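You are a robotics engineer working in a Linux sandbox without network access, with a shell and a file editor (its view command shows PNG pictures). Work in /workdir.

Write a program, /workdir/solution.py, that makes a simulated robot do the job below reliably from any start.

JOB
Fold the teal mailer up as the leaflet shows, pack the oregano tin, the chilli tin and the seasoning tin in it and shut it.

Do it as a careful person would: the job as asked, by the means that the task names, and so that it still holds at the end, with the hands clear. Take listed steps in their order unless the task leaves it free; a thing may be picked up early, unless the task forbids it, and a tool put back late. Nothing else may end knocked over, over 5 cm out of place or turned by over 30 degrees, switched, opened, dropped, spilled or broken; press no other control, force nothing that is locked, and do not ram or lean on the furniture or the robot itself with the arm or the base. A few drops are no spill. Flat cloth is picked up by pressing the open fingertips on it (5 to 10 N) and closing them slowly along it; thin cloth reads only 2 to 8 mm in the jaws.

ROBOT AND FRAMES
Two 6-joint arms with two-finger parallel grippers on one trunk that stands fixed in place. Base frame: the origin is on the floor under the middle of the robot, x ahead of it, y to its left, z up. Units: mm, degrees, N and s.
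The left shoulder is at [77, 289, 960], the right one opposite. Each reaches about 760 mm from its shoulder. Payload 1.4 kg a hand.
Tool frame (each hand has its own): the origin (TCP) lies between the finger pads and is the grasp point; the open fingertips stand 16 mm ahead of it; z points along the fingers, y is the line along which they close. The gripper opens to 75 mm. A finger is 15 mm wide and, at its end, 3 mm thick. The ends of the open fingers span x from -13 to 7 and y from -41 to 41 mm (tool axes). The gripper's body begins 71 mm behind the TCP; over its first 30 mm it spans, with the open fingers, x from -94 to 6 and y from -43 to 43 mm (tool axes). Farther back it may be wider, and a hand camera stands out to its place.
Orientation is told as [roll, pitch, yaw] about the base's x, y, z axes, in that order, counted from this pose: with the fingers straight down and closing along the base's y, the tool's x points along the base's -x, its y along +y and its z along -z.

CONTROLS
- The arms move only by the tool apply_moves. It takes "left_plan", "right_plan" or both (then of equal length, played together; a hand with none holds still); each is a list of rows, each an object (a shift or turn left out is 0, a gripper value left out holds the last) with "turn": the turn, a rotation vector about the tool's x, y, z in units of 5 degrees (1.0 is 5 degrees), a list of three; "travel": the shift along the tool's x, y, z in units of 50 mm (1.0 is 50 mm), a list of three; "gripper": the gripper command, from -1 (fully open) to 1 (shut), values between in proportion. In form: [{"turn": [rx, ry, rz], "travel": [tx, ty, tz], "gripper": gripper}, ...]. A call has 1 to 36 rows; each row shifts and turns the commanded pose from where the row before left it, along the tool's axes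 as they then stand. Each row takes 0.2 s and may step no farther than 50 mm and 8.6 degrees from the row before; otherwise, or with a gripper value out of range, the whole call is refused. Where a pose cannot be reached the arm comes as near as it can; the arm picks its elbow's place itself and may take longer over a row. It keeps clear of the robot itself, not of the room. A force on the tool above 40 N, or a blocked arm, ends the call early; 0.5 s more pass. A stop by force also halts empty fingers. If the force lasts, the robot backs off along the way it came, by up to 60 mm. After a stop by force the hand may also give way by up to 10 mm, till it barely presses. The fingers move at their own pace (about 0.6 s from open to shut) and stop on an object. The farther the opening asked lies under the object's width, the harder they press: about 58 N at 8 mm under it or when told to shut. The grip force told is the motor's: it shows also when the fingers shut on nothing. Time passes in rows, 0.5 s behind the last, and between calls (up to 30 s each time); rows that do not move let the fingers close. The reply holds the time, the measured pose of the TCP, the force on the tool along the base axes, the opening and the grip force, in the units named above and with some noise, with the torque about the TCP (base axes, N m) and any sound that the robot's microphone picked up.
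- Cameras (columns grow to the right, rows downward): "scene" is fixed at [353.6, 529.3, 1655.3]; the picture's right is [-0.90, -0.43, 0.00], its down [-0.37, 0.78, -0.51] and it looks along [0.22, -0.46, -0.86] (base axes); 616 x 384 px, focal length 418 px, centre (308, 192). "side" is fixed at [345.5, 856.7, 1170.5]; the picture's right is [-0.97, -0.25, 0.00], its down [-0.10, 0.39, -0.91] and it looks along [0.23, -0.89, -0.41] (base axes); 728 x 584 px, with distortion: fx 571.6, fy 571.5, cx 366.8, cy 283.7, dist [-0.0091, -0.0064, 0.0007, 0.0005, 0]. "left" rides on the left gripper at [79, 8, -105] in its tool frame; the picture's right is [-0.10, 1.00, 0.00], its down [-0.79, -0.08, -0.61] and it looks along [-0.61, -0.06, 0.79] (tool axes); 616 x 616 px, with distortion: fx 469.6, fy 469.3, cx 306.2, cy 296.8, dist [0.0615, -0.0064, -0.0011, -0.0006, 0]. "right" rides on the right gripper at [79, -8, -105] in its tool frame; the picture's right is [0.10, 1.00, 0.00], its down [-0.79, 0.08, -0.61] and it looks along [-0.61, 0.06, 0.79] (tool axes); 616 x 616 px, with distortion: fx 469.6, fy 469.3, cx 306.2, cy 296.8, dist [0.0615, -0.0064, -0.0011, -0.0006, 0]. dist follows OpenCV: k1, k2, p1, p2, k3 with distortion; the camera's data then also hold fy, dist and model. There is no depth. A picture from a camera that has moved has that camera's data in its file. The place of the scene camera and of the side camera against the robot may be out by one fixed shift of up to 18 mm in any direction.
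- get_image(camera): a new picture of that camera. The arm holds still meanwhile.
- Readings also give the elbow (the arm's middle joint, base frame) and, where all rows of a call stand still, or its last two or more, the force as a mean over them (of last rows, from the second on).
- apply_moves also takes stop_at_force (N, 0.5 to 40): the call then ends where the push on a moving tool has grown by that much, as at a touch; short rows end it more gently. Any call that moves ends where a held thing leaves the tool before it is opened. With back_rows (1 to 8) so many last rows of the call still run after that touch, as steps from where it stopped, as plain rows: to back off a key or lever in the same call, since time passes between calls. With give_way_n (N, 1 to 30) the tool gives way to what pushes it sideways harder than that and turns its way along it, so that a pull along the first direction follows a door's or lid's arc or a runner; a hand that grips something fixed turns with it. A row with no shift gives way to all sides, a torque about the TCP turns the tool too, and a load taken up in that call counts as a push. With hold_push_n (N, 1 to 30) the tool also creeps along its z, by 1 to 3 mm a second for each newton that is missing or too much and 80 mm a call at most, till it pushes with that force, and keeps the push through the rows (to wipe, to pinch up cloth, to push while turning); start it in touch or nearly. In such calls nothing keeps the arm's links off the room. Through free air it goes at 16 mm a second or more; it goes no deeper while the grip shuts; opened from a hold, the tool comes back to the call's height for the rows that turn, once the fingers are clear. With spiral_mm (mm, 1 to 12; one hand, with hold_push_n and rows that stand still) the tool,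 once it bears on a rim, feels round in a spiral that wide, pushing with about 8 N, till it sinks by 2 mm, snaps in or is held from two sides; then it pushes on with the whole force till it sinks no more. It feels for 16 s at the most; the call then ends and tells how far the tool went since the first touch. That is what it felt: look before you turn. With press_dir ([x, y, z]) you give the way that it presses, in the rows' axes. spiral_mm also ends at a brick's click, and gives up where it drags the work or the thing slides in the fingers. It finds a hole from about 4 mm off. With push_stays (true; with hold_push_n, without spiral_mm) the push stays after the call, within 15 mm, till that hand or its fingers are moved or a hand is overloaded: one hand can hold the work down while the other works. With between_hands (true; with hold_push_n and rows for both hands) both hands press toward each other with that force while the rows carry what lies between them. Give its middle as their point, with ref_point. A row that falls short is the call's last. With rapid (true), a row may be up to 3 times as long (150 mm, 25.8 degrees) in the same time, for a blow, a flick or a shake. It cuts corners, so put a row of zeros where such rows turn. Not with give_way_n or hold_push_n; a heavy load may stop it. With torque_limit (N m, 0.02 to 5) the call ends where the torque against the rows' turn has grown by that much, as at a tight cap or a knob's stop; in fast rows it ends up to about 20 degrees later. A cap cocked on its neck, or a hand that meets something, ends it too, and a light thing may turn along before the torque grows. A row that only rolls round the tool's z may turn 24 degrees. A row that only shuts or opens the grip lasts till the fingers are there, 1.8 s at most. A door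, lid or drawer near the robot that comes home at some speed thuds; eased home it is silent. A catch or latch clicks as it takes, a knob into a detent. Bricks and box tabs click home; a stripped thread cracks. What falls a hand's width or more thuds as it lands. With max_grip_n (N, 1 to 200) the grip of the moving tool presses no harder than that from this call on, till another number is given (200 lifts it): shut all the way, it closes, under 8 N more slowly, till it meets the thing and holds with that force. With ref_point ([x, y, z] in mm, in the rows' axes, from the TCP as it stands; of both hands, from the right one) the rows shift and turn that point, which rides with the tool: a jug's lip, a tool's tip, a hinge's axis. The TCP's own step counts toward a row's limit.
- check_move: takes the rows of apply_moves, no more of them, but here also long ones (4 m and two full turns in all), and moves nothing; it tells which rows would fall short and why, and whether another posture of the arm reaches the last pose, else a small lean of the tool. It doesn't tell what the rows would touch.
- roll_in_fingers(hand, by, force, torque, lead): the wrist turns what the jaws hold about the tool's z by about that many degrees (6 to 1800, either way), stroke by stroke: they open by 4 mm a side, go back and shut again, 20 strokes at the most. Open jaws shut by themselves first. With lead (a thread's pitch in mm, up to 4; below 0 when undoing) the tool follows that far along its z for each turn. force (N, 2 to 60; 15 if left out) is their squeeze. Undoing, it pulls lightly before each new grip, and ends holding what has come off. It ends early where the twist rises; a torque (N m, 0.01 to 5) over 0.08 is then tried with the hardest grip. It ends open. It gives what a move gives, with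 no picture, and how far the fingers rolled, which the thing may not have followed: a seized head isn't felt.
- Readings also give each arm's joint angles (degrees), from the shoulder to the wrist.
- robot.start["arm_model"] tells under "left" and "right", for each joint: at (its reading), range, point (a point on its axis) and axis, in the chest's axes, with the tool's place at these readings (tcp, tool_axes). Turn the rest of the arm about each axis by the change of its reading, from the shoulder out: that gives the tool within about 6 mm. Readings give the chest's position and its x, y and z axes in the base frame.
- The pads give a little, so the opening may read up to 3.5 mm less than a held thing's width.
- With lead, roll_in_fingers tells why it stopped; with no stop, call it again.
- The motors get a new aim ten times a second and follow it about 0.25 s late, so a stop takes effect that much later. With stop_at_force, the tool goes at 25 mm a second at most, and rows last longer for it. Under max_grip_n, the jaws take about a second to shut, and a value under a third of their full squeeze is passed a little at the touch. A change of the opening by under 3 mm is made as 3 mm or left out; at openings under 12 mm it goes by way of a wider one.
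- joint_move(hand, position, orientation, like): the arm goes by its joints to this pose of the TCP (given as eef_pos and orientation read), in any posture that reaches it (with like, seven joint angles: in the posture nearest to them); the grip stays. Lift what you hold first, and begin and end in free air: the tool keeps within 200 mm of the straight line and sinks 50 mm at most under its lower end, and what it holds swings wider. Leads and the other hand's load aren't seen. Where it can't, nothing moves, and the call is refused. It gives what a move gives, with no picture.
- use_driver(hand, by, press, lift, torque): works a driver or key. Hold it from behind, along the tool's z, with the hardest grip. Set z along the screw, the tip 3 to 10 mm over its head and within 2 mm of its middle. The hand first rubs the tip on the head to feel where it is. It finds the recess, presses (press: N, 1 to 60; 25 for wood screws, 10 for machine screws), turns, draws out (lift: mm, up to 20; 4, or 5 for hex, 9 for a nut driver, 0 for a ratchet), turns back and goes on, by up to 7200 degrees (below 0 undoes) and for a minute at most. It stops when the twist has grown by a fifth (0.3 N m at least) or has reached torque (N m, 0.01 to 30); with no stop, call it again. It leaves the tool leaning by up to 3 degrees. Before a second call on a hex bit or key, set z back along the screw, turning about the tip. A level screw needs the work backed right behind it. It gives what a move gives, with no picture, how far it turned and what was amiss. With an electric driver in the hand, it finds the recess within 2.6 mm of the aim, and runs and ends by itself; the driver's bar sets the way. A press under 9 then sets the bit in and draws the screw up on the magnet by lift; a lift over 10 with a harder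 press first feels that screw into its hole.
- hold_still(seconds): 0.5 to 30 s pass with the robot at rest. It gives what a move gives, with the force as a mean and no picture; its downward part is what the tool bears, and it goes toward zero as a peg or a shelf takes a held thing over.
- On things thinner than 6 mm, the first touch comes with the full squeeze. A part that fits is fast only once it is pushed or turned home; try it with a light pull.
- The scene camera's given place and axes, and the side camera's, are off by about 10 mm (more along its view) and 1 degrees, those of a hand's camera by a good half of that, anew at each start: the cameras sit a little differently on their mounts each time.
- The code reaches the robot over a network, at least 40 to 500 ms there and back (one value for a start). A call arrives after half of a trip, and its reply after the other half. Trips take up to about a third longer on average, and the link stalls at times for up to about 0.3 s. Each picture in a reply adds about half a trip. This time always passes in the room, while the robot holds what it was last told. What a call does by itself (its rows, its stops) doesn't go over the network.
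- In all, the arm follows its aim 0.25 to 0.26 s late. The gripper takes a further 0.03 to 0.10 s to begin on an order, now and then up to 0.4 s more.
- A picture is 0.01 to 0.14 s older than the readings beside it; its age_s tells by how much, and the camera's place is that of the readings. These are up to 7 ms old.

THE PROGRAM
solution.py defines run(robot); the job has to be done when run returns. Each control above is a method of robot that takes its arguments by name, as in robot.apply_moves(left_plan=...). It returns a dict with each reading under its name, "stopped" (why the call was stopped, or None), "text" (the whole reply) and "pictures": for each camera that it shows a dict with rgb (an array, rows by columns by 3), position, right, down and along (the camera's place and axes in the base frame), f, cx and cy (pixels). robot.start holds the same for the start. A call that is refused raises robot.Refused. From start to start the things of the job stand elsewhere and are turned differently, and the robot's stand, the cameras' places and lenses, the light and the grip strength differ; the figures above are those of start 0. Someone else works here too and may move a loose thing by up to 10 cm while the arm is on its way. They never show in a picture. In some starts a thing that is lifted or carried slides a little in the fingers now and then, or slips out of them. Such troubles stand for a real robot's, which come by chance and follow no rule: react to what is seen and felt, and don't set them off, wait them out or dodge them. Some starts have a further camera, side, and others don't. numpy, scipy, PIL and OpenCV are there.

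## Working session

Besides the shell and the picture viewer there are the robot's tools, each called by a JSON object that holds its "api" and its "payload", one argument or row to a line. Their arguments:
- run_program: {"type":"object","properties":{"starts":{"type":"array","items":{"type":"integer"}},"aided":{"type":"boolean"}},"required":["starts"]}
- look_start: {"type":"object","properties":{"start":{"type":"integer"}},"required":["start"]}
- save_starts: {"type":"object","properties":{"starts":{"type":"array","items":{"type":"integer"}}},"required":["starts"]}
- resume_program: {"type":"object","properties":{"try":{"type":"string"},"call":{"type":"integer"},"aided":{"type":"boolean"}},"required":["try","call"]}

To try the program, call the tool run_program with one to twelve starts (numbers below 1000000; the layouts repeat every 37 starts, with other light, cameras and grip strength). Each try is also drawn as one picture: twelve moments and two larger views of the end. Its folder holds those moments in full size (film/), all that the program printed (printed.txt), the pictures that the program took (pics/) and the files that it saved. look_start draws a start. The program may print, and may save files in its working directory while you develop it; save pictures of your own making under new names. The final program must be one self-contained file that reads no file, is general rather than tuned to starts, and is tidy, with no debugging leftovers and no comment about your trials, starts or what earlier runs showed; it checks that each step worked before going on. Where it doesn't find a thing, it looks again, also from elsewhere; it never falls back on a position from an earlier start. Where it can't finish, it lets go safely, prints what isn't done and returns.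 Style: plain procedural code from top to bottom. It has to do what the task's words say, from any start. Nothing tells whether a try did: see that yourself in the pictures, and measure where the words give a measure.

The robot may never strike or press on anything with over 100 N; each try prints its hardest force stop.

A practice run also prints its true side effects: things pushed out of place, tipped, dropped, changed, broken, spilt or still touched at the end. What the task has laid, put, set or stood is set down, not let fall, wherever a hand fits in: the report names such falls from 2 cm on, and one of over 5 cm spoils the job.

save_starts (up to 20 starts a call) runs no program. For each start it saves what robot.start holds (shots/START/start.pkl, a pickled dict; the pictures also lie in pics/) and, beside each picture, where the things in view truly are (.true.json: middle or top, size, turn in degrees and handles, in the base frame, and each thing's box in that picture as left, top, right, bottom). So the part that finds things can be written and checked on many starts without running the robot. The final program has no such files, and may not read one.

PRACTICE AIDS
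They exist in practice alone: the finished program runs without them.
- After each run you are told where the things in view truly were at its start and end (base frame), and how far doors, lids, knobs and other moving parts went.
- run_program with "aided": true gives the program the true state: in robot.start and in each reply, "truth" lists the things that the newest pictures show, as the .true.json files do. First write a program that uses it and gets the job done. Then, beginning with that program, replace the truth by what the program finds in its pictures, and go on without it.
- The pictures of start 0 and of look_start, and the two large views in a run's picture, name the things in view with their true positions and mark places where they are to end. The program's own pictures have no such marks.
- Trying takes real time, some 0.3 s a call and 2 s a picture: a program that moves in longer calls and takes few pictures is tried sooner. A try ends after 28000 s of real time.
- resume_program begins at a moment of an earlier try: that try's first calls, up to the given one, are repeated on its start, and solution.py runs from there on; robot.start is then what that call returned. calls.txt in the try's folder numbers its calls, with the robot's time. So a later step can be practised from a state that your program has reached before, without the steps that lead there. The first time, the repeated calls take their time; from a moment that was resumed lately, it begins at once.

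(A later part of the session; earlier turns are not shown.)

{"api": "run_program", "payload": {
  "starts": [148,149,151,153,154,156,157,159,160,161]
}}

```text
start 148: the program ran to its end; ended at 1689 s after 635 calls; force stops 0; side effects: none; picture: runs/076_start148/film.png
truly, at the start (base frame, mm): teal mailer middle [430.0, 158.0, 741.0], turned -112.0 degrees; oregano tin middle [667.0, -155.0, 753.0], turned 114.0 degrees; teal mailer inside top [433.0, 157.0, 743.0], turned -112.0 degrees; chilli tin middle [592.0, -178.0, 753.0], turned 97.0 degrees; seasoning tin middle [518.0, -201.0, 753.0], turned 111.0 degrees; teal mailer right front ear middle [302.0, 78.0, 741.0], turned to -0.0 degrees (shut 90.0, open 0.0); teal mailer front wall middle [346.0, 191.0, 741.0], turned to 0.0 degrees (shut 90.0, open 0.0); teal mailer right outer wall middle [382.0, 37.0, 741.0], turned to -0.0 degrees (shut 90.0, open 0.0); teal mailer right wall top middle [369.0, 5.0, 741.0], turned to 0.0 degrees (shut 90.0, open 0.0); teal mailer right inner wall middle [356.0, -27.0, 741.0], turned to 0.0 degrees (shut 90.0, open 0.0); teal mailer right back ear middle [468.0, 13.0, 741.0], turned to 0.0 degrees (shut 90.0, open 0.0); teal mailer back wall middle [514.0, 125.0, 741.0], turned to -0.0 degrees (shut 90.0, open 0.0); teal mailer left front ear middle [391.0, 304.0, 741.0], turned to -0.0 degrees (shut 90.0, open 0.0); teal mailer left outer wall middle [477.0, 279.0, 741.0], turned to -0.0 degrees (shut 90.0, open 0.0); teal mailer left wall top middle [490.0, 311.0, 741.0], turned to 0.0 degrees (shut 90.0, open 0.0); teal mailer right lid wing middle [556.0, -11.0, 741.0], turned to 0.0 degrees (shut 90.0, open 0.0)
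truly, at the end (base frame, mm): teal mailer middle [405.0, 66.0, 741.0], turned -73.0 degrees; oregano tin middle [408.0, 111.0, 752.0], turned 119.0 degrees; teal mailer inside top [409.0, 67.0, 743.0], turned -73.0 degrees; chilli tin middle [431.0, 25.0, 752.0], turned 101.0 degrees; seasoning tin middle [391.0, 59.0, 752.0], turned 117.0 degrees; teal mailer left wall top middle [378.0, 157.0, 805.0], turned to 81.6 degrees (shut 90.0, open 0.0); teal mailer left outer wall middle [377.0, 160.0, 773.0], turned to 89.6 degrees (shut 90.0, open 0.0); teal mailer left back ear middle [409.0, 166.0, 771.0], turned to 89.5 degrees (shut 90.0, open 0.0); teal mailer left inner wall middle [379.0, 154.0, 775.0], turned to 97.7 degrees (shut 90.0, open 0.0); teal mailer left front ear middle [347.0, 148.0, 772.0], turned to 89.5 degrees (shut 90.0, open 0.0); teal mailer left lid wing middle [381.0, 150.0, 779.0], turned to 89.1 degrees (shut 90.0, open 0.0); teal mailer right front ear middle [401.0, -35.0, 772.0], turned to 89.5 degrees (shut 90.0, open 0.0); narrow packing tray middle [592.0, -178.0, 745.0], turned 107.0 degrees; teal mailer right wall top middle [433.0, -25.0, 805.0], turned to 85.4 degrees (shut 90.0, open 0.0); teal mailer right outer wall middle [434.0, -29.0, 773.0], turned to 89.6 degrees (shut 90.0, open 0.0); teal mailer right inner wall middle [432.0, -22.0, 774.0], turned to 94.0 degrees (shut 90.0, open 0.0)
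truly, parts that move: teal mailer right front ear turns from 90 (shut) to 0 (open) degrees: -0 at the start, -27.9 to 148.7 on the way, 89.5 at the end; teal mailer front wall turns from 90 (shut) to 0 (open) degrees: 0 at the start, -0.1 to 146.9 on the way, 89.2 at the end; teal mailer right outer wall turns from 90 (shut) to 0 (open) degrees: -0 at the start, -0 to 90.4 on the way, 89.6 at the end; teal mailer right wall top turns from 90 (shut) to 0 (open) degrees: 0 at the start, 0 to 98.8 on the way, 85.4 at the end; teal mailer right inner wall turns from 90 (shut) to 0 (open) degrees: 0 at the start, 0 to 110.8 on the way, 94 at the end; teal mailer right back ear turns from 90 (shut) to 0 (open) degrees: 0 at the start, -8.7 to 144.6 on the way, 89.5 at the end; teal mailer back wall turns from 90 (shut) to 0 (open) degrees: -0 at the start, -0 to 143.7 on the way, 91.1 at the end; teal mailer left front ear turns from 90 (shut) to 0 (open) degrees: -0 at the start, -27.9 to 161.2 on the way, 89.5 at the end
The mailer is folded, packed and shut.

start 149: the program ran to its end; ended at 1739 s after 650 calls; force stops 0; side effects: none; picture: runs/076_start149/film.png
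truly, at the start (base frame, mm): teal mailer middle [365.0, 45.0, 741.0], turned -31.0 degrees; oregano tin middle [398.0, -200.0, 753.0], turned 156.0 degrees; teal mailer inside top [367.0, 48.0, 743.0], turned -31.0 degrees; chilli tin middle [358.0, -267.0, 753.0], turned 139.0 degrees; seasoning tin middle [318.0, -334.0, 753.0], turned 153.0 degrees; teal mailer front wall middle [318.0, -32.0, 741.0], turned to 0.0 degrees (shut 90.0, open 0.0); teal mailer left front ear middle [215.0, 31.0, 741.0], turned to -0.0 degrees (shut 90.0, open 0.0); teal mailer left outer wall middle [253.0, 112.0, 741.0], turned to -0.0 degrees (shut 90.0, open 0.0); teal mailer left wall top middle [224.0, 130.0, 741.0], turned to -0.0 degrees (shut 90.0, open 0.0); teal mailer left inner wall middle [194.0, 148.0, 741.0], turned to -0.0 degrees (shut 90.0, open 0.0); narrow packing tray middle [358.0, -267.0, 745.0], turned 149.0 degrees; teal mailer right front ear middle [422.0, -94.0, 741.0], turned to -0.0 degrees (shut 90.0, open 0.0); teal mailer left back ear middle [307.0, 184.0, 741.0], turned to 0.0 degrees (shut 90.0, open 0.0); teal mailer back wall middle [412.0, 123.0, 741.0], turned to -0.0 degrees (shut 90.0, open 0.0); teal mailer right outer wall middle [476.0, -22.0, 741.0], turned to -0.0 degrees (shut 90.0, open 0.0); teal mailer right wall top middle [506.0, -40.0, 741.0], turned to 0.0 degrees (shut 90.0, open 0.0)
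truly, at the end (base frame, mm): teal mailer middle [377.0, 72.0, 741.0], turned -69.0 degrees; oregano tin middle [371.0, 122.0, 752.0], turned 160.0 degrees; teal mailer inside top [381.0, 74.0, 743.0], turned -69.0 degrees; chilli tin middle [406.0, 34.0, 752.0], turned 154.0 degrees; seasoning tin middle [358.0, 65.0, 752.0], turned -136.0 degrees; narrow packing tray middle [358.0, -267.0, 745.0], turned 149.0 degrees; teal mailer left wall top middle [342.0, 161.0, 805.0], turned to 82.2 degrees (shut 90.0, open 0.0); teal mailer left back ear middle [372.0, 173.0, 771.0], turned to 89.5 degrees (shut 90.0, open 0.0); teal mailer left outer wall middle [341.0, 164.0, 773.0], turned to 89.6 degrees (shut 90.0, open 0.0); teal mailer left inner wall middle [344.0, 157.0, 774.0], turned to 97.1 degrees (shut 90.0, open 0.0); teal mailer left lid wing middle [346.0, 153.0, 779.0], turned to 91.0 degrees (shut 90.0, open 0.0); teal mailer left front ear middle [311.0, 149.0, 772.0], turned to 89.5 degrees (shut 90.0, open 0.0); teal mailer right front ear middle [381.0, -28.0, 772.0], turned to 89.5 degrees (shut 90.0, open 0.0); teal mailer right wall top middle [412.0, -16.0, 805.0], turned to 81.3 degrees (shut 90.0, open 0.0); teal mailer right outer wall middle [413.0, -19.0, 773.0], turned to 89.6 degrees (shut 90.0, open 0.0); teal mailer right inner wall middle [410.0, -13.0, 775.0], turned to 97.9 degrees (shut 90.0, open 0.0)
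truly, parts that move: teal mailer front wall turns from 90 (shut) to 0 (open) degrees: 0 at the start, 0 to 143.1 on the way, 89.2 at the end; teal mailer left front ear turns from 90 (shut) to 0 (open) degrees: -0 at the start, -18.8 to 154.5 on the way, 89.5 at the end; teal mailer left outer wall turns from 90 (shut) to 0 (open) degrees: -0 at the start, -0 to 90.4 on the way, 89.6 at the end; teal mailer left wall top turns from 90 (shut) to 0 (open) degrees: -0 at the start, -0 to 99.1 on the way, 82.2 at the end; teal mailer left inner wall turns from 90 (shut) to 0 (open) degrees: -0 at the start, -0 to 108.6 on the way, 97.1 at the end; teal mailer right front ear turns from 90 (shut) to 0 (open) degrees: -0 at the start, -18.8 to 146.4 on the way, 89.5 at the end; teal mailer left back ear turns from 90 (shut) to 0 (open) degrees: 0 at the start, -27.9 to 152.3 on the way, 89.5 at the end; teal mailer back wall turns from 90 (shut) to 0 (open) degrees: -0 at the start, -0 to 146.9 on the way, 91.1 at the end
The mailer is folded, packed and shut.

start 151: the program ran to its end; ended at 1688 s after 660 calls; force stops 0; side effects: none; picture: runs/076_start151/film.png
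truly, at the start (base frame, mm): teal mailer middle [309.0, 145.0, 741.0], turned -46.0 degrees; oregano tin middle [435.0, -172.0, 753.0], turned -57.0 degrees; teal mailer inside top [312.0, 148.0, 743.0], turned -46.0 degrees; chilli tin middle [506.0, -138.0, 753.0], turned -74.0 degrees; seasoning tin middle [576.0, -105.0, 753.0], turned -60.0 degrees; teal mailer front wall middle [244.0, 83.0, 741.0], turned to 0.0 degrees (shut 90.0, open 0.0); teal mailer right outer wall middle [400.0, 52.0, 741.0], turned to -0.0 degrees (shut 90.0, open 0.0); teal mailer right front ear middle [329.0, -4.0, 741.0], turned to -0.0 degrees (shut 90.0, open 0.0); teal mailer back wall middle [375.0, 208.0, 741.0], turned to -0.0 degrees (shut 90.0, open 0.0); teal mailer right wall top middle [424.0, 27.0, 741.0], turned to 0.0 degrees (shut 90.0, open 0.0); teal mailer right back ear middle [458.0, 120.0, 741.0], turned to 0.0 degrees (shut 90.0, open 0.0); teal mailer right inner wall middle [448.0, 2.0, 741.0], turned to 0.0 degrees (shut 90.0, open 0.0); teal mailer left outer wall middle [219.0, 239.0, 741.0], turned to -0.0 degrees (shut 90.0, open 0.0); teal mailer left front ear middle [161.0, 171.0, 741.0], turned to -0.0 degrees (shut 90.0, open 0.0); teal mailer left back ear middle [289.0, 295.0, 741.0], turned to 0.0 degrees (shut 90.0, open 0.0); teal mailer left wall top middle [195.0, 264.0, 741.0], turned to -0.0 degrees (shut 90.0, open 0.0)
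truly, at the end (base frame, mm): teal mailer middle [385.0, 61.0, 741.0], turned -68.0 degrees; oregano tin middle [382.0, 111.0, 752.0], turned -53.0 degrees; teal mailer inside top [389.0, 62.0, 743.0], turned -68.0 degrees; chilli tin middle [415.0, 27.0, 752.0], turned -69.0 degrees; seasoning tin middle [365.0, 55.0, 752.0], turned -56.0 degrees; letter p block middle [482.0, 733.0, 753.0], turned -98.0 degrees; teal mailer left wall top middle [349.0, 149.0, 805.0], turned to 86.3 degrees (shut 90.0, open 0.0); teal mailer left back ear middle [379.0, 161.0, 771.0], turned to 89.5 degrees (shut 90.0, open 0.0); teal mailer left outer wall middle [348.0, 152.0, 773.0], turned to 89.6 degrees (shut 90.0, open 0.0); letter r block middle [544.0, 705.0, 753.0], turned -176.0 degrees; teal mailer left inner wall middle [350.0, 145.0, 774.0], turned to 93.0 degrees (shut 90.0, open 0.0); teal mailer left lid wing middle [353.0, 142.0, 779.0], turned to 89.8 degrees (shut 90.0, open 0.0); narrow packing tray middle [506.0, -138.0, 745.0], turned -64.0 degrees; teal mailer right front ear middle [390.0, -40.0, 772.0], turned to 89.5 degrees (shut 90.0, open 0.0); letter z block middle [482.0, 797.0, 753.0], turned -170.0 degrees; teal mailer right wall top middle [421.0, -27.0, 805.0], turned to 88.4 degrees (shut 90.0, open 0.0)
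truly, parts that move: teal mailer front wall turns from 90 (shut) to 0 (open) degrees: 0 at the start, 0 to 145.2 on the way, 89.3 at the end; teal mailer right outer wall turns from 90 (shut) to 0 (open) degrees: -0 at the start, -0 to 90.4 on the way, 89.6 at the end; teal mailer right front ear turns from 90 (shut) to 0 (open) degrees: -0 at the start, -24.6 to 152.1 on the way, 89.5 at the end; teal mailer back wall turns from 90 (shut) to 0 (open) degrees: -0 at the start, -0 to 146.8 on the way, 91.1 at the end; teal mailer right wall top turns from 90 (shut) to 0 (open) degrees: 0 at the start, 0 to 98.6 on the way, 88.4 at the end; teal mailer right back ear turns from 90 (shut) to 0 (open) degrees: 0 at the start, -27.9 to 143.9 on the way, 89.5 at the end; teal mailer right inner wall turns from 90 (shut) to 0 (open) degrees: 0 at the start, 0 to 111.2 on the way, 90.9 at the end; teal mailer left outer wall turns from 90 (shut) to 0 (open) degrees: -0 at the start, -0 to 90.4 on the way, 89.6 at the end
The mailer is folded, packed and shut.

start 153: the program ran to its end; ended at 1581 s after 645 calls; force stops 0; side effects: none; picture: runs/076_start153/film.png
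truly, at the start (base frame, mm): teal mailer middle [403.0, 215.0, 741.0], turned -89.0 degrees; oregano tin middle [541.0, -93.0, 753.0], turned -133.0 degrees; teal mailer inside top [407.0, 215.0, 743.0], turned -89.0 degrees; chilli tin middle [591.0, -152.0, 753.0], turned -150.0 degrees; seasoning tin middle [641.0, -212.0, 753.0], turned -136.0 degrees; teal mailer front wall middle [313.0, 213.0, 741.0], turned to 0.0 degrees (shut 90.0, open 0.0); teal mailer right front ear middle [317.0, 91.0, 741.0], turned to -0.0 degrees (shut 90.0, open 0.0); teal mailer right outer wall middle [406.0, 85.0, 741.0], turned to -0.0 degrees (shut 90.0, open 0.0); teal mailer right wall top middle [407.0, 50.0, 741.0], turned to 0.0 degrees (shut 90.0, open 0.0); teal mailer left front ear middle [311.0, 334.0, 741.0], turned to -0.0 degrees (shut 90.0, open 0.0); teal mailer right inner wall middle [408.0, 16.0, 741.0], turned to 0.0 degrees (shut 90.0, open 0.0); teal mailer back wall middle [494.0, 217.0, 741.0], turned to -0.0 degrees (shut 90.0, open 0.0); teal mailer right back ear middle [495.0, 96.0, 741.0], turned to 0.0 degrees (shut 90.0, open 0.0); teal mailer left outer wall middle [400.0, 345.0, 741.0], turned to -0.0 degrees (shut 90.0, open 0.0); teal mailer left wall top middle [399.0, 380.0, 741.0], turned to 0.0 degrees (shut 90.0, open 0.0); teal mailer left back ear middle [489.0, 338.0, 741.0], turned to 0.0 degrees (shut 90.0, open 0.0)
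truly, at the end (base frame, mm): teal mailer middle [405.0, 94.0, 741.0], turned -66.0 degrees; oregano tin middle [403.0, 139.0, 752.0], turned 174.0 degrees; teal mailer inside top [409.0, 96.0, 743.0], turned -66.0 degrees; chilli tin middle [437.0, 59.0, 752.0], turned -145.0 degrees; seasoning tin middle [389.0, 84.0, 752.0], turned -119.0 degrees; teal mailer left wall top middle [367.0, 182.0, 805.0], turned to 87.4 degrees (shut 90.0, open 0.0); teal mailer left outer wall middle [366.0, 185.0, 773.0], turned to 89.6 degrees (shut 90.0, open 0.0); teal mailer left back ear middle [397.0, 194.0, 771.0], turned to 89.5 degrees (shut 90.0, open 0.0); teal mailer left inner wall middle [369.0, 178.0, 774.0], turned to 92.0 degrees (shut 90.0, open 0.0); teal mailer left lid wing middle [371.0, 175.0, 779.0], turned to 89.1 degrees (shut 90.0, open 0.0); teal mailer left front ear middle [337.0, 168.0, 772.0], turned to 89.5 degrees (shut 90.0, open 0.0); narrow packing tray middle [591.0, -152.0, 745.0], turned -140.0 degrees; teal mailer lid middle [406.0, 95.0, 802.0], turned to 91.2 degrees (shut 90.0, open 0.0); teal mailer back wall middle [459.0, 118.0, 773.0], turned to 91.1 degrees (shut 90.0, open 0.0); teal mailer right front ear middle [413.0, -6.0, 772.0], turned to 89.5 degrees (shut 90.0, open 0.0); teal mailer right wall top middle [443.0, 7.0, 805.0], turned to 83.9 degrees (shut 90.0, open 0.0)
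truly, parts that move: teal mailer front wall turns from 90 (shut) to 0 (open) degrees: 0 at the start, 0 to 145.7 on the way, 89.2 at the end; teal mailer right front ear turns from 90 (shut) to 0 (open) degrees: -0 at the start, -26 to 152.5 on the way, 89.5 at the end; teal mailer right outer wall turns from 90 (shut) to 0 (open) degrees: -0 at the start, -0 to 90.5 on the way, 89.6 at the end; teal mailer right wall top turns from 90 (shut) to 0 (open) degrees: 0 at the start, 0 to 97.9 on the way, 83.9 at the end; teal mailer left front ear turns from 90 (shut) to 0 (open) degrees: -0 at the start, -26 to 150.9 on the way, 89.5 at the end; teal mailer right inner wall turns from 90 (shut) to 0 (open) degrees: 0 at the start, 0 to 110.6 on the way, 95.4 at the end; teal mailer back wall turns from 90 (shut) to 0 (open) degrees: -0 at the start, -0 to 146 on the way, 91.1 at the end; teal mailer right back ear turns from 90 (shut) to 0 (open) degrees: 0 at the start, -26.7 to 140.8 on the way, 89.5 at the end
The mailer is folded, packed and shut.

start 154: the program ran to its end; ended at 1651 s after 638 calls; force stops 0; side effects: none; picture: runs/076_start154/film.png
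truly, at the start (base frame, mm): teal mailer middle [449.0, 67.0, 741.0], turned -105.0 degrees; oregano tin middle [701.0, -291.0, 753.0], turned 63.0 degrees; teal mailer inside top [452.0, 66.0, 743.0], turned -105.0 degrees; chilli tin middle [637.0, -247.0, 753.0], turned 46.0 degrees; seasoning tin middle [572.0, -203.0, 753.0], turned 60.0 degrees; teal mailer front wall middle [361.0, 90.0, 741.0], turned to -0.0 degrees (shut 90.0, open 0.0); teal mailer right front ear middle [332.0, -28.0, 741.0], turned to -0.0 degrees (shut 90.0, open 0.0); teal mailer right inner wall middle [398.0, -126.0, 741.0], turned to 0.0 degrees (shut 90.0, open 0.0); teal mailer right outer wall middle [416.0, -59.0, 741.0], turned to -0.0 degrees (shut 90.0, open 0.0); teal mailer left front ear middle [393.0, 207.0, 741.0], turned to -0.0 degrees (shut 90.0, open 0.0); teal mailer right wall top middle [407.0, -93.0, 741.0], turned to 0.0 degrees (shut 90.0, open 0.0); teal mailer left outer wall middle [482.0, 193.0, 741.0], turned to -0.0 degrees (shut 90.0, open 0.0); teal mailer back wall middle [536.0, 44.0, 741.0], turned to -0.0 degrees (shut 90.0, open 0.0); teal mailer right back ear middle [504.0, -73.0, 741.0], turned to 0.0 degrees (shut 90.0, open 0.0); teal mailer left wall top middle [490.0, 226.0, 741.0], turned to 0.0 degrees (shut 90.0, open 0.0); teal mailer left inner wall middle [499.0, 259.0, 741.0], turned to 0.0 degrees (shut 90.0, open 0.0)
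truly, at the end (base frame, mm): teal mailer middle [408.0, 65.0, 741.0], turned -75.0 degrees; oregano tin middle [414.0, 112.0, 752.0], turned 79.0 degrees; teal mailer inside top [412.0, 66.0, 743.0], turned -75.0 degrees; chilli tin middle [436.0, 27.0, 752.0], turned 55.0 degrees; seasoning tin middle [392.0, 57.0, 752.0], turned 64.0 degrees; teal mailer left wall top middle [384.0, 156.0, 805.0], turned to 85.6 degrees (shut 90.0, open 0.0); teal mailer left outer wall middle [383.0, 160.0, 773.0], turned to 89.6 degrees (shut 90.0, open 0.0); teal mailer left back ear middle [415.0, 165.0, 771.0], turned to 89.5 degrees (shut 90.0, open 0.0); teal mailer left inner wall middle [385.0, 153.0, 774.0], turned to 93.7 degrees (shut 90.0, open 0.0); teal mailer left front ear middle [352.0, 148.0, 772.0], turned to 89.5 degrees (shut 90.0, open 0.0); teal mailer left lid wing middle [386.0, 149.0, 779.0], turned to 89.7 degrees (shut 90.0, open 0.0); teal mailer right front ear middle [401.0, -36.0, 772.0], turned to 89.5 degrees (shut 90.0, open 0.0); narrow packing tray middle [637.0, -247.0, 745.0], turned 56.0 degrees; teal mailer right wall top middle [433.0, -27.0, 805.0], turned to 80.5 degrees (shut 90.0, open 0.0); teal mailer right outer wall middle [434.0, -30.0, 773.0], turned to 89.6 degrees (shut 90.0, open 0.0); teal mailer right inner wall middle [432.0, -24.0, 775.0], turned to 98.7 degrees (shut 90.0, open 0.0)
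truly, parts that move: teal mailer front wall turns from 90 (shut) to 0 (open) degrees: -0 at the start, -0 to 145.8 on the way, 89.3 at the end; teal mailer right front ear turns from 90 (shut) to 0 (open) degrees: -0 at the start, -26.4 to 148.7 on the way, 89.5 at the end; teal mailer right inner wall turns from 90 (shut) to 0 (open) degrees: 0 at the start, -0.1 to 110.4 on the way, 98.7 at the end; teal mailer right outer wall turns from 90 (shut) to 0 (open) degrees: -0 at the start, -0 to 90.4 on the way, 89.6 at the end; teal mailer left front ear turns from 90 (shut) to 0 (open) degrees: -0 at the start, -26.4 to 155.2 on the way, 89.5 at the end; teal mailer right wall top turns from 90 (shut) to 0 (open) degrees: 0 at the start, -0.2 to 99.2 on the way, 80.5 at the end; teal mailer left outer wall turns from 90 (shut) to 0 (open) degrees: -0 at the start, -0 to 90.4 on the way, 89.6 at the end; teal mailer back wall turns from 90 (shut) to 0 (open) degrees: -0 at the start, -0 to 145.9 on the way, 91.1 at the end
The mailer is folded, packed and shut.

start 156: the program ran to its end; ended at 1512 s after 632 calls; force stops 0; side effects: gift tray was pushed out of place; picture: runs/076_start156/film.png
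truly, at the start (base frame, mm): teal mailer middle [437.0, 240.0, 741.0], turned -65.0 degrees; oregano tin middle [660.0, -55.0, 753.0], turned 168.0 degrees; teal mailer inside top [441.0, 242.0, 743.0], turned -65.0 degrees; chilli tin middle [635.0, -129.0, 753.0], turned 151.0 degrees; seasoning tin middle [610.0, -203.0, 753.0], turned 165.0 degrees; teal mailer front wall middle [355.0, 202.0, 741.0], turned to 0.0 degrees (shut 90.0, open 0.0); teal mailer right front ear middle [408.0, 93.0, 741.0], turned to -0.0 degrees (shut 90.0, open 0.0); teal mailer left front ear middle [305.0, 312.0, 741.0], turned to -0.0 degrees (shut 90.0, open 0.0); teal mailer right outer wall middle [492.0, 122.0, 741.0], turned to -0.0 degrees (shut 90.0, open 0.0); teal mailer right wall top middle [507.0, 91.0, 741.0], turned to 0.0 degrees (shut 90.0, open 0.0); teal mailer left outer wall middle [382.0, 358.0, 741.0], turned to -0.0 degrees (shut 90.0, open 0.0); teal mailer back wall middle [519.0, 278.0, 741.0], turned to -0.0 degrees (shut 90.0, open 0.0); teal mailer right inner wall middle [521.0, 60.0, 741.0], turned to 0.0 degrees (shut 90.0, open 0.0); teal mailer left wall top middle [367.0, 389.0, 741.0], turned to 0.0 degrees (shut 90.0, open 0.0); teal mailer right back ear middle [569.0, 168.0, 741.0], turned to 0.0 degrees (shut 90.0, open 0.0); teal mailer left back ear middle [467.0, 388.0, 741.0], turned to 0.0 degrees (shut 90.0, open 0.0)
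truly, at the end (base frame, mm): teal mailer middle [382.0, 44.0, 741.0], turned -75.0 degrees; oregano tin middle [385.0, 92.0, 752.0], turned -167.0 degrees; teal mailer inside top [386.0, 45.0, 743.0], turned -75.0 degrees; chilli tin middle [406.0, 7.0, 752.0], turned -172.0 degrees; seasoning tin middle [365.0, 40.0, 752.0], turned -153.0 degrees; teal mailer left wall top middle [357.0, 136.0, 805.0], turned to 86.0 degrees (shut 90.0, open 0.0); teal mailer left outer wall middle [357.0, 139.0, 773.0], turned to 89.6 degrees (shut 90.0, open 0.0); teal mailer left back ear middle [388.0, 144.0, 771.0], turned to 89.5 degrees (shut 90.0, open 0.0); teal mailer left inner wall middle [358.0, 133.0, 774.0], turned to 93.3 degrees (shut 90.0, open 0.0); teal mailer right front ear middle [375.0, -56.0, 772.0], turned to 89.5 degrees (shut 90.0, open 0.0); teal mailer left lid wing middle [360.0, 129.0, 779.0], turned to 89.1 degrees (shut 90.0, open 0.0); teal mailer left front ear middle [325.0, 128.0, 772.0], turned to 89.5 degrees (shut 90.0, open 0.0); teal mailer right wall top middle [407.0, -48.0, 805.0], turned to 80.8 degrees (shut 90.0, open 0.0); narrow packing tray middle [586.0, -198.0, 745.0], turned -169.0 degrees; teal mailer right outer wall middle [408.0, -51.0, 773.0], turned to 89.6 degrees (shut 90.0, open 0.0); teal mailer right inner wall middle [406.0, -44.0, 775.0], turned to 98.5 degrees (shut 90.0, open 0.0)
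truly, parts that move: teal mailer front wall turns from 90 (shut) to 0 (open) degrees: 0 at the start, 0 to 146 on the way, 89.3 at the end; teal mailer right front ear turns from 90 (shut) to 0 (open) degrees: -0 at the start, -26.8 to 152.9 on the way, 89.5 at the end; teal mailer left front ear turns from 90 (shut) to 0 (open) degrees: -0 at the start, -26.8 to 155.6 on the way, 89.5 at the end; teal mailer right outer wall turns from 90 (shut) to 0 (open) degrees: -0 at the start, -0 to 90.5 on the way, 89.6 at the end; teal mailer right wall top turns from 90 (shut) to 0 (open) degrees: 0 at the start, 0 to 94.6 on the way, 80.8 at the end; teal mailer left outer wall turns from 90 (shut) to 0 (open) degrees: -0 at the start, -0 to 90.4 on the way, 89.6 at the end; teal mailer back wall turns from 90 (shut) to 0 (open) degrees: -0 at the start, -0 to 143.4 on the way, 91.1 at the end; teal mailer right inner wall turns from 90 (shut) to 0 (open) degrees: 0 at the start, 0 to 110.8 on the way, 98.5 at the end
The mailer is folded, packed and shut.

start 157: the program ran to its end; ended at 1496 s after 628 calls; force stops 1, the hardest at 40 N; side effects: none; picture: runs/076_start157/film.png
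truly, at the start (base frame, mm): teal mailer middle [419.0, 217.0, 741.0], turned -64.0 degrees; oregano tin middle [599.0, -138.0, 753.0], turned 89.0 degrees; teal mailer inside top [423.0, 219.0, 743.0], turned -64.0 degrees; chilli tin middle [522.0, -126.0, 753.0], turned 72.0 degrees; seasoning tin middle [445.0, -115.0, 753.0], turned 86.0 degrees; teal mailer front wall middle [338.0, 177.0, 741.0], turned to 0.0 degrees (shut 90.0, open 0.0); teal mailer right front ear middle [393.0, 69.0, 741.0], turned to -0.0 degrees (shut 90.0, open 0.0); teal mailer left front ear middle [286.0, 286.0, 741.0], turned to -0.0 degrees (shut 90.0, open 0.0); teal mailer right outer wall middle [477.0, 101.0, 741.0], turned to -0.0 degrees (shut 90.0, open 0.0); teal mailer left outer wall middle [362.0, 334.0, 741.0], turned to -0.0 degrees (shut 90.0, open 0.0); teal mailer right wall top middle [492.0, 69.0, 741.0], turned to 0.0 degrees (shut 90.0, open 0.0); teal mailer left wall top middle [346.0, 365.0, 741.0], turned to 0.0 degrees (shut 90.0, open 0.0); teal mailer back wall middle [501.0, 257.0, 741.0], turned to -0.0 degrees (shut 90.0, open 0.0); teal mailer right inner wall middle [507.0, 39.0, 741.0], turned to 0.0 degrees (shut 90.0, open 0.0); teal mailer left inner wall middle [331.0, 396.0, 741.0], turned to 0.0 degrees (shut 90.0, open 0.0); teal mailer right back ear middle [553.0, 148.0, 741.0], turned to 0.0 degrees (shut 90.0, open 0.0)
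truly, at the end (base frame, mm): teal mailer middle [401.0, 57.0, 741.0], turned -75.0 degrees; oregano tin middle [405.0, 103.0, 752.0], turned 88.0 degrees; teal mailer inside top [405.0, 58.0, 743.0], turned -75.0 degrees; chilli tin middle [426.0, 18.0, 752.0], turned 70.0 degrees; seasoning tin middle [387.0, 52.0, 752.0], turned 77.0 degrees; teal mailer left wall top middle [376.0, 149.0, 805.0], turned to 81.1 degrees (shut 90.0, open 0.0); teal mailer left outer wall middle [375.0, 152.0, 773.0], turned to 89.6 degrees (shut 90.0, open 0.0); teal mailer left back ear middle [407.0, 157.0, 771.0], turned to 89.5 degrees (shut 90.0, open 0.0); teal mailer left front ear middle [344.0, 140.0, 772.0], turned to 89.5 degrees (shut 90.0, open 0.0); teal mailer left inner wall middle [377.0, 145.0, 775.0], turned to 98.2 degrees (shut 90.0, open 0.0); teal mailer left lid wing middle [379.0, 141.0, 779.0], turned to 89.3 degrees (shut 90.0, open 0.0); teal mailer right front ear middle [394.0, -43.0, 772.0], turned to 89.5 degrees (shut 90.0, open 0.0); narrow packing tray middle [522.0, -126.0, 745.0], turned 82.0 degrees; teal mailer right wall top middle [426.0, -35.0, 805.0], turned to 83.9 degrees (shut 90.0, open 0.0); teal mailer right outer wall middle [426.0, -38.0, 773.0], turned to 89.6 degrees (shut 90.0, open 0.0); letter p block middle [532.0, 783.0, 753.0], turned -98.0 degrees
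truly, parts that move: teal mailer front wall turns from 90 (shut) to 0 (open) degrees: 0 at the start, 0 to 142.6 on the way, 89.3 at the end; teal mailer right front ear turns from 90 (shut) to 0 (open) degrees: -0 at the start, -17.6 to 149 on the way, 89.5 at the end; teal mailer left front ear turns from 90 (shut) to 0 (open) degrees: -0 at the start, -17.6 to 160.4 on the way, 89.5 at the end; teal mailer right outer wall turns from 90 (shut) to 0 (open) degrees: -0 at the start, -0 to 90.4 on the way, 89.6 at the end; teal mailer left outer wall turns from 90 (shut) to 0 (open) degrees: -0 at the start, -0 to 90.5 on the way, 89.6 at the end; teal mailer right wall top turns from 90 (shut) to 0 (open) degrees: 0 at the start, 0 to 97.5 on the way, 83.9 at the end; teal mailer left wall top turns from 90 (shut) to 0 (open) degrees: 0 at the start, 0 to 99.5 on the way, 81.1 at the end; teal mailer back wall turns from 90 (shut) to 0 (open) degrees: -0 at the start, -0 to 144.8 on the way, 91.1 at the end
The mailer is folded, packed and shut.

start 159: the program ran to its end; ended at 1433 s after 625 calls; force stops 0; side effects: none; picture: runs/076_start159/film.png
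truly, at the start (base frame, mm): teal mailer middle [380.0, 200.0, 741.0], turned -69.0 degrees; oregano tin middle [526.0, -163.0, 753.0], turned -132.0 degrees; teal mailer inside top [384.0, 202.0, 743.0], turned -69.0 degrees; chilli tin middle [577.0, -221.0, 753.0], turned -149.0 degrees; seasoning tin middle [629.0, -280.0, 753.0], turned -135.0 degrees; teal mailer front wall middle [296.0, 167.0, 741.0], turned to 0.0 degrees (shut 90.0, open 0.0); teal mailer right outer wall middle [428.0, 79.0, 741.0], turned to -0.0 degrees (shut 90.0, open 0.0); teal mailer right front ear middle [341.0, 55.0, 741.0], turned to -0.0 degrees (shut 90.0, open 0.0); teal mailer back wall middle [465.0, 233.0, 741.0], turned to -0.0 degrees (shut 90.0, open 0.0); teal mailer right wall top middle [440.0, 47.0, 741.0], turned to 0.0 degrees (shut 90.0, open 0.0); teal mailer right back ear middle [507.0, 120.0, 741.0], turned to 0.0 degrees (shut 90.0, open 0.0); teal mailer left front ear middle [253.0, 281.0, 741.0], turned to -0.0 degrees (shut 90.0, open 0.0); teal mailer left outer wall middle [333.0, 321.0, 741.0], turned to -0.0 degrees (shut 90.0, open 0.0); teal mailer right inner wall middle [453.0, 15.0, 741.0], turned to 0.0 degrees (shut 90.0, open 0.0); teal mailer left back ear middle [419.0, 345.0, 741.0], turned to 0.0 degrees (shut 90.0, open 0.0); teal mailer left wall top middle [320.0, 354.0, 741.0], turned to 0.0 degrees (shut 90.0, open 0.0)
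truly, at the end (base frame, mm): teal mailer middle [388.0, 91.0, 741.0], turned -68.0 degrees; oregano tin middle [386.0, 138.0, 752.0], turned -125.0 degrees; teal mailer inside top [392.0, 92.0, 743.0], turned -68.0 degrees; chilli tin middle [418.0, 55.0, 752.0], turned -140.0 degrees; seasoning tin middle [374.0, 82.0, 752.0], turned -112.0 degrees; teal mailer left wall top middle [353.0, 179.0, 805.0], turned to 81.5 degrees (shut 90.0, open 0.0); teal mailer left back ear middle [383.0, 191.0, 771.0], turned to 89.5 degrees (shut 90.0, open 0.0); teal mailer left outer wall middle [352.0, 182.0, 773.0], turned to 89.6 degrees (shut 90.0, open 0.0); teal mailer left inner wall middle [354.0, 176.0, 775.0], turned to 97.7 degrees (shut 90.0, open 0.0); teal mailer left lid wing middle [357.0, 172.0, 779.0], turned to 89.1 degrees (shut 90.0, open 0.0); teal mailer left front ear middle [322.0, 167.0, 772.0], turned to 89.5 degrees (shut 90.0, open 0.0); narrow packing tray middle [577.0, -221.0, 745.0], turned -139.0 degrees; letter p block middle [582.0, 733.0, 753.0], turned -98.0 degrees; teal mailer lid middle [388.0, 91.0, 802.0], turned to 91.2 degrees (shut 90.0, open 0.0); teal mailer back wall middle [442.0, 112.0, 773.0], turned to 91.1 degrees (shut 90.0, open 0.0); teal mailer right front ear middle [392.0, -10.0, 772.0], turned to 89.5 degrees (shut 90.0, open 0.0)
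truly, parts that move: teal mailer front wall turns from 90 (shut) to 0 (open) degrees: 0 at the start, 0 to 145.4 on the way, 89.2 at the end; teal mailer right outer wall turns from 90 (shut) to 0 (open) degrees: -0 at the start, -0 to 90.4 on the way, 89.6 at the end; teal mailer right front ear turns from 90 (shut) to 0 (open) degrees: -0 at the start, -25.3 to 149.6 on the way, 89.5 at the end; teal mailer back wall turns from 90 (shut) to 0 (open) degrees: -0 at the start, -0 to 145.1 on the way, 91.1 at the end; teal mailer right wall top turns from 90 (shut) to 0 (open) degrees: 0 at the start, 0 to 95.7 on the way, 85 at the end; teal mailer right back ear turns from 90 (shut) to 0 (open) degrees: 0 at the start, -24.2 to 143.5 on the way, 89.5 at the end; teal mailer left front ear turns from 90 (shut) to 0 (open) degrees: -0 at the start, -25.3 to 161.9 on the way, 89.5 at the end; teal mailer left outer wall turns from 90 (shut) to 0 (open) degrees: -0 at the start, -0 to 90.4 on the way, 89.6 at the end
The mailer is folded, packed and shut.

start 160: the program ran to its end; ended at 1808 s after 650 calls; force stops 0; side effects: none; picture: runs/076_start160/film.png
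truly, at the start (base frame, mm): teal mailer middle [379.0, 58.0, 741.0], turned -66.0 degrees; oregano tin middle [316.0, -319.0, 753.0], turned -66.0 degrees; teal mailer inside top [383.0, 60.0, 743.0], turned -66.0 degrees; chilli tin middle [390.0, -296.0, 753.0], turned -83.0 degrees; seasoning tin middle [465.0, -273.0, 753.0], turned -69.0 degrees; teal mailer front wall middle [297.0, 21.0, 741.0], turned to 0.0 degrees (shut 90.0, open 0.0); teal mailer right front ear middle [348.0, -89.0, 741.0], turned to -0.0 degrees (shut 90.0, open 0.0); teal mailer left front ear middle [248.0, 132.0, 741.0], turned to -0.0 degrees (shut 90.0, open 0.0); narrow packing tray middle [390.0, -296.0, 745.0], turned -73.0 degrees; teal mailer right outer wall middle [433.0, -60.0, 741.0], turned to -0.0 degrees (shut 90.0, open 0.0); teal mailer left outer wall middle [326.0, 177.0, 741.0], turned to -0.0 degrees (shut 90.0, open 0.0); teal mailer right wall top middle [447.0, -92.0, 741.0], turned to 0.0 degrees (shut 90.0, open 0.0); teal mailer left wall top middle [312.0, 209.0, 741.0], turned to 0.0 degrees (shut 90.0, open 0.0); teal mailer back wall middle [462.0, 96.0, 741.0], turned to -0.0 degrees (shut 90.0, open 0.0); teal mailer right inner wall middle [461.0, -123.0, 741.0], turned to 0.0 degrees (shut 90.0, open 0.0); teal mailer left inner wall middle [297.0, 240.0, 741.0], turned to 0.0 degrees (shut 90.0, open 0.0)
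truly, at the end (base frame, mm): teal mailer middle [415.0, 92.0, 741.0], turned -74.0 degrees; oregano tin middle [417.0, 136.0, 752.0], turned 11.0 degrees; teal mailer inside top [419.0, 94.0, 743.0], turned -74.0 degrees; chilli tin middle [441.0, 51.0, 752.0], turned -66.0 degrees; seasoning tin middle [400.0, 84.0, 752.0], turned -59.0 degrees; narrow packing tray middle [389.0, -297.0, 745.0], turned -73.0 degrees; teal mailer left wall top middle [389.0, 184.0, 805.0], turned to 82.6 degrees (shut 90.0, open 0.0); teal mailer left outer wall middle [388.0, 187.0, 773.0], turned to 89.6 degrees (shut 90.0, open 0.0); teal mailer left back ear middle [420.0, 193.0, 771.0], turned to 89.5 degrees (shut 90.0, open 0.0); teal mailer left inner wall middle [390.0, 180.0, 774.0], turned to 96.7 degrees (shut 90.0, open 0.0); teal mailer left front ear middle [357.0, 175.0, 772.0], turned to 89.5 degrees (shut 90.0, open 0.0); teal mailer left lid wing middle [392.0, 177.0, 779.0], turned to 89.1 degrees (shut 90.0, open 0.0); letter r block middle [644.0, 605.0, 753.0], turned -176.0 degrees; teal mailer lid middle [416.0, 93.0, 802.0], turned to 91.2 degrees (shut 90.0, open 0.0); teal mailer back wall middle [471.0, 109.0, 773.0], turned to 91.1 degrees (shut 90.0, open 0.0); teal mailer right front ear middle [410.0, -8.0, 772.0], turned to 89.5 degrees (shut 90.0, open 0.0)
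truly, parts that move: teal mailer front wall turns from 90 (shut) to 0 (open) degrees: 0 at the start, 0 to 145.2 on the way, 89.3 at the end; teal mailer right front ear turns from 90 (shut) to 0 (open) degrees: -0 at the start, -24.6 to 149.6 on the way, 89.5 at the end; teal mailer left front ear turns from 90 (shut) to 0 (open) degrees: -0 at the start, -24.6 to 160.2 on the way, 89.5 at the end; teal mailer right outer wall turns from 90 (shut) to 0 (open) degrees: -0 at the start, -0 to 90.4 on the way, 89.6 at the end; teal mailer left outer wall turns from 90 (shut) to 0 (open) degrees: -0 at the start, -0 to 90.4 on the way, 89.6 at the end; teal mailer right wall top turns from 90 (shut) to 0 (open) degrees: 0 at the start, 0 to 98.9 on the way, 81.3 at the end; teal mailer left wall top turns from 90 (shut) to 0 (open) degrees: 0 at the start, 0 to 99.3 on the way, 82.6 at the end; teal mailer back wall turns from 90 (shut) to 0 (open) degrees: -0 at the start, -0 to 143.7 on the way, 91.1 at the end
The mailer is folded, packed and shut.

start 161: the program ran to its end; ended at 1824 s after 710 calls; force stops 0; side effects: none; picture: runs/076_start161/film.png
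truly, at the start (base frame, mm): teal mailer middle [402.0, 106.0, 741.0], turned -124.0 degrees; oregano tin middle [421.0, -212.0, 753.0], turned -76.0 degrees; teal mailer inside top [406.0, 103.0, 743.0], turned -124.0 degrees; chilli tin middle [498.0, -203.0, 753.0], turned -93.0 degrees; seasoning tin middle [576.0, -194.0, 753.0], turned -79.0 degrees; teal mailer right front ear middle [260.0, 56.0, 741.0], turned to -0.0 degrees (shut 90.0, open 0.0); teal mailer right outer wall middle [329.0, -2.0, 741.0], turned to -0.0 degrees (shut 90.0, open 0.0); teal mailer right wall top middle [309.0, -31.0, 741.0], turned to 0.0 degrees (shut 90.0, open 0.0); teal mailer right inner wall middle [290.0, -59.0, 741.0], turned to 0.0 degrees (shut 90.0, open 0.0); teal mailer front wall middle [328.0, 156.0, 741.0], turned to 0.0 degrees (shut 90.0, open 0.0); teal mailer right back ear middle [408.0, -45.0, 741.0], turned to 0.0 degrees (shut 90.0, open 0.0); teal mailer back wall middle [477.0, 54.0, 741.0], turned to -0.0 degrees (shut 90.0, open 0.0); teal mailer left front ear middle [397.0, 256.0, 741.0], turned to -0.0 degrees (shut 90.0, open 0.0); teal mailer right lid wing middle [489.0, -87.0, 741.0], turned to 0.0 degrees (shut 90.0, open 0.0); teal mailer left outer wall middle [476.0, 213.0, 741.0], turned to -0.0 degrees (shut 90.0, open 0.0); teal mailer lid middle [551.0, 4.0, 741.0], turned to -0.0 degrees (shut 90.0, open 0.0)
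truly, at the end (base frame, mm): teal mailer middle [393.0, 107.0, 741.0], turned -51.0 degrees; oregano tin middle [374.0, 153.0, 752.0], turned -53.0 degrees; teal mailer inside top [397.0, 109.0, 743.0], turned -51.0 degrees; chilli tin middle [435.0, 83.0, 752.0], turned -62.0 degrees; seasoning tin middle [381.0, 96.0, 752.0], turned -52.0 degrees; teal mailer left wall top middle [333.0, 180.0, 805.0], turned to 87.9 degrees (shut 90.0, open 0.0); teal mailer left back ear middle [358.0, 201.0, 771.0], turned to 89.5 degrees (shut 90.0, open 0.0); teal mailer left outer wall middle [331.0, 183.0, 773.0], turned to 89.6 degrees (shut 90.0, open 0.0); teal mailer left inner wall middle [336.0, 177.0, 774.0], turned to 91.4 degrees (shut 90.0, open 0.0); teal mailer left lid wing middle [339.0, 175.0, 779.0], turned to 89.1 degrees (shut 90.0, open 0.0); narrow packing tray middle [498.0, -203.0, 745.0], turned -83.0 degrees; teal mailer left front ear middle [308.0, 159.0, 772.0], turned to 89.5 degrees (shut 90.0, open 0.0); teal mailer back wall middle [439.0, 144.0, 773.0], turned to 91.2 degrees (shut 90.0, open 0.0); teal mailer lid middle [394.0, 107.0, 802.0], turned to 91.1 degrees (shut 90.0, open 0.0); teal mailer tuck flap middle [350.0, 71.0, 772.0], turned to 88.5 degrees (shut 90.0, open 0.0); teal mailer front wall middle [348.0, 69.0, 773.0], turned to 89.2 degrees (shut 90.0, open 0.0)
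truly, parts that move: teal mailer right front ear turns from 90 (shut) to 0 (open) degrees: -0 at the start, -27 to 153.3 on the way, 89.5 at the end; teal mailer right outer wall turns from 90 (shut) to 0 (open) degrees: -0 at the start, -0 to 90.5 on the way, 89.6 at the end; teal mailer right wall top turns from 90 (shut) to 0 (open) degrees: 0 at the start, 0 to 98.9 on the way, 91.7 at the end; teal mailer right inner wall turns from 90 (shut) to 0 (open) degrees: 0 at the start, 0 to 110.2 on the way, 87.7 at the end; teal mailer front wall turns from 90 (shut) to 0 (open) degrees: 0 at the start, 0 to 146.1 on the way, 89.2 at the end; teal mailer right back ear turns from 90 (shut) to 0 (open) degrees: 0 at the start, -36.7 to 145.5 on the way, 89.5 at the end; teal mailer back wall turns from 90 (shut) to 0 (open) degrees: -0 at the start, -0 to 149.1 on the way, 91.2 at the end; teal mailer left front ear turns from 90 (shut) to 0 (open) degrees: -0 at the start, -27 to 150.4 on the way, 89.5 at the end
Setback in finding the blank and the tins: the blank is not found.
The mailer is folded, packed and shut.
```

```bash
cd /workdir && ls runs/076_start156 | head -30 && grep -n "^OK" runs/076_start156/log.txt; cat tools/l.sh; ls runs/076_start156/film
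```

```text
calls.txt
film
film.png
fit_058_0.jpg
fit_074_0.jpg
fit_078_0.jpg
fit_082_0.jpg
fit_086_0.jpg
fit_091_0.jpg
fit_095_0.jpg
fit_099_0.jpg
fit_106_0.jpg
fit_106_1.jpg
fit_129_0.jpg
fit_129_1.jpg
fit_135_0.jpg
fit_163_0.jpg
fit_163_1.jpg
fit_165_0.jpg
fit_174_0.jpg
fit_174_1.jpg
fit_178_0.jpg
fit_187_0.jpg
fit_187_1.jpg
fit_206_0.jpg
fit_206_1.jpg
fit_214_0.jpg
fit_214_1.jpg
fit_233_0.jpg
fit_233_1.jpg
53:OK bearings #72 106s wait 94 cpu 11
77:OK layout #86 47s wait 131 cpu 17
143:OK back #130 163s wait 280 cpu 28
194:OK front #163 87s wait 360 cpu 34
363:OK sideR #294 630s wait 954 cpu 66
504:OK sideL #394 366s wait 1304 cpu 80
607:OK pack #475 162s wait 1457 cpu 90
664:OK wingR #518 205s wait 1647 cpu 104
726:OK wingL #565 256s wait 1888 cpu 118
738:OK tuck #574 73s wait 1956 cpu 124
818:OK shut #632 157s wait 2102 cpu 135
#!/bin/bash
# usage: l.sh RUN [from-stage] [to-stage] -- log without moves ; L=1 keeps the moves
d=$(ls -d /workdir/runs/$1* | head -1); a=${2:+/===== $2\$/}; b=${3:+/===== $3\$/}
sed -n "${a:-1},${b:-\$}p" $d/log.txt | if [ -n "$L" ]; then grep -v 'STATE'; else grep -v '^#[0-9]* t[0-9]\|   aim\| pic \|STATE\|   fly.* lack [0-2] '; fi | sed 's/ sd \[[^]]*\]//; s/  */ /g' | cut -c1-${W:-200}
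00_0s.png
01_35s.png
02_92s.png
03_135s.png
04_230s.png
05_333s.png
06_535s.png
07_735s.png
08_907s.png
09_1061s.png
10_1309s.png
11_1512s.png
```

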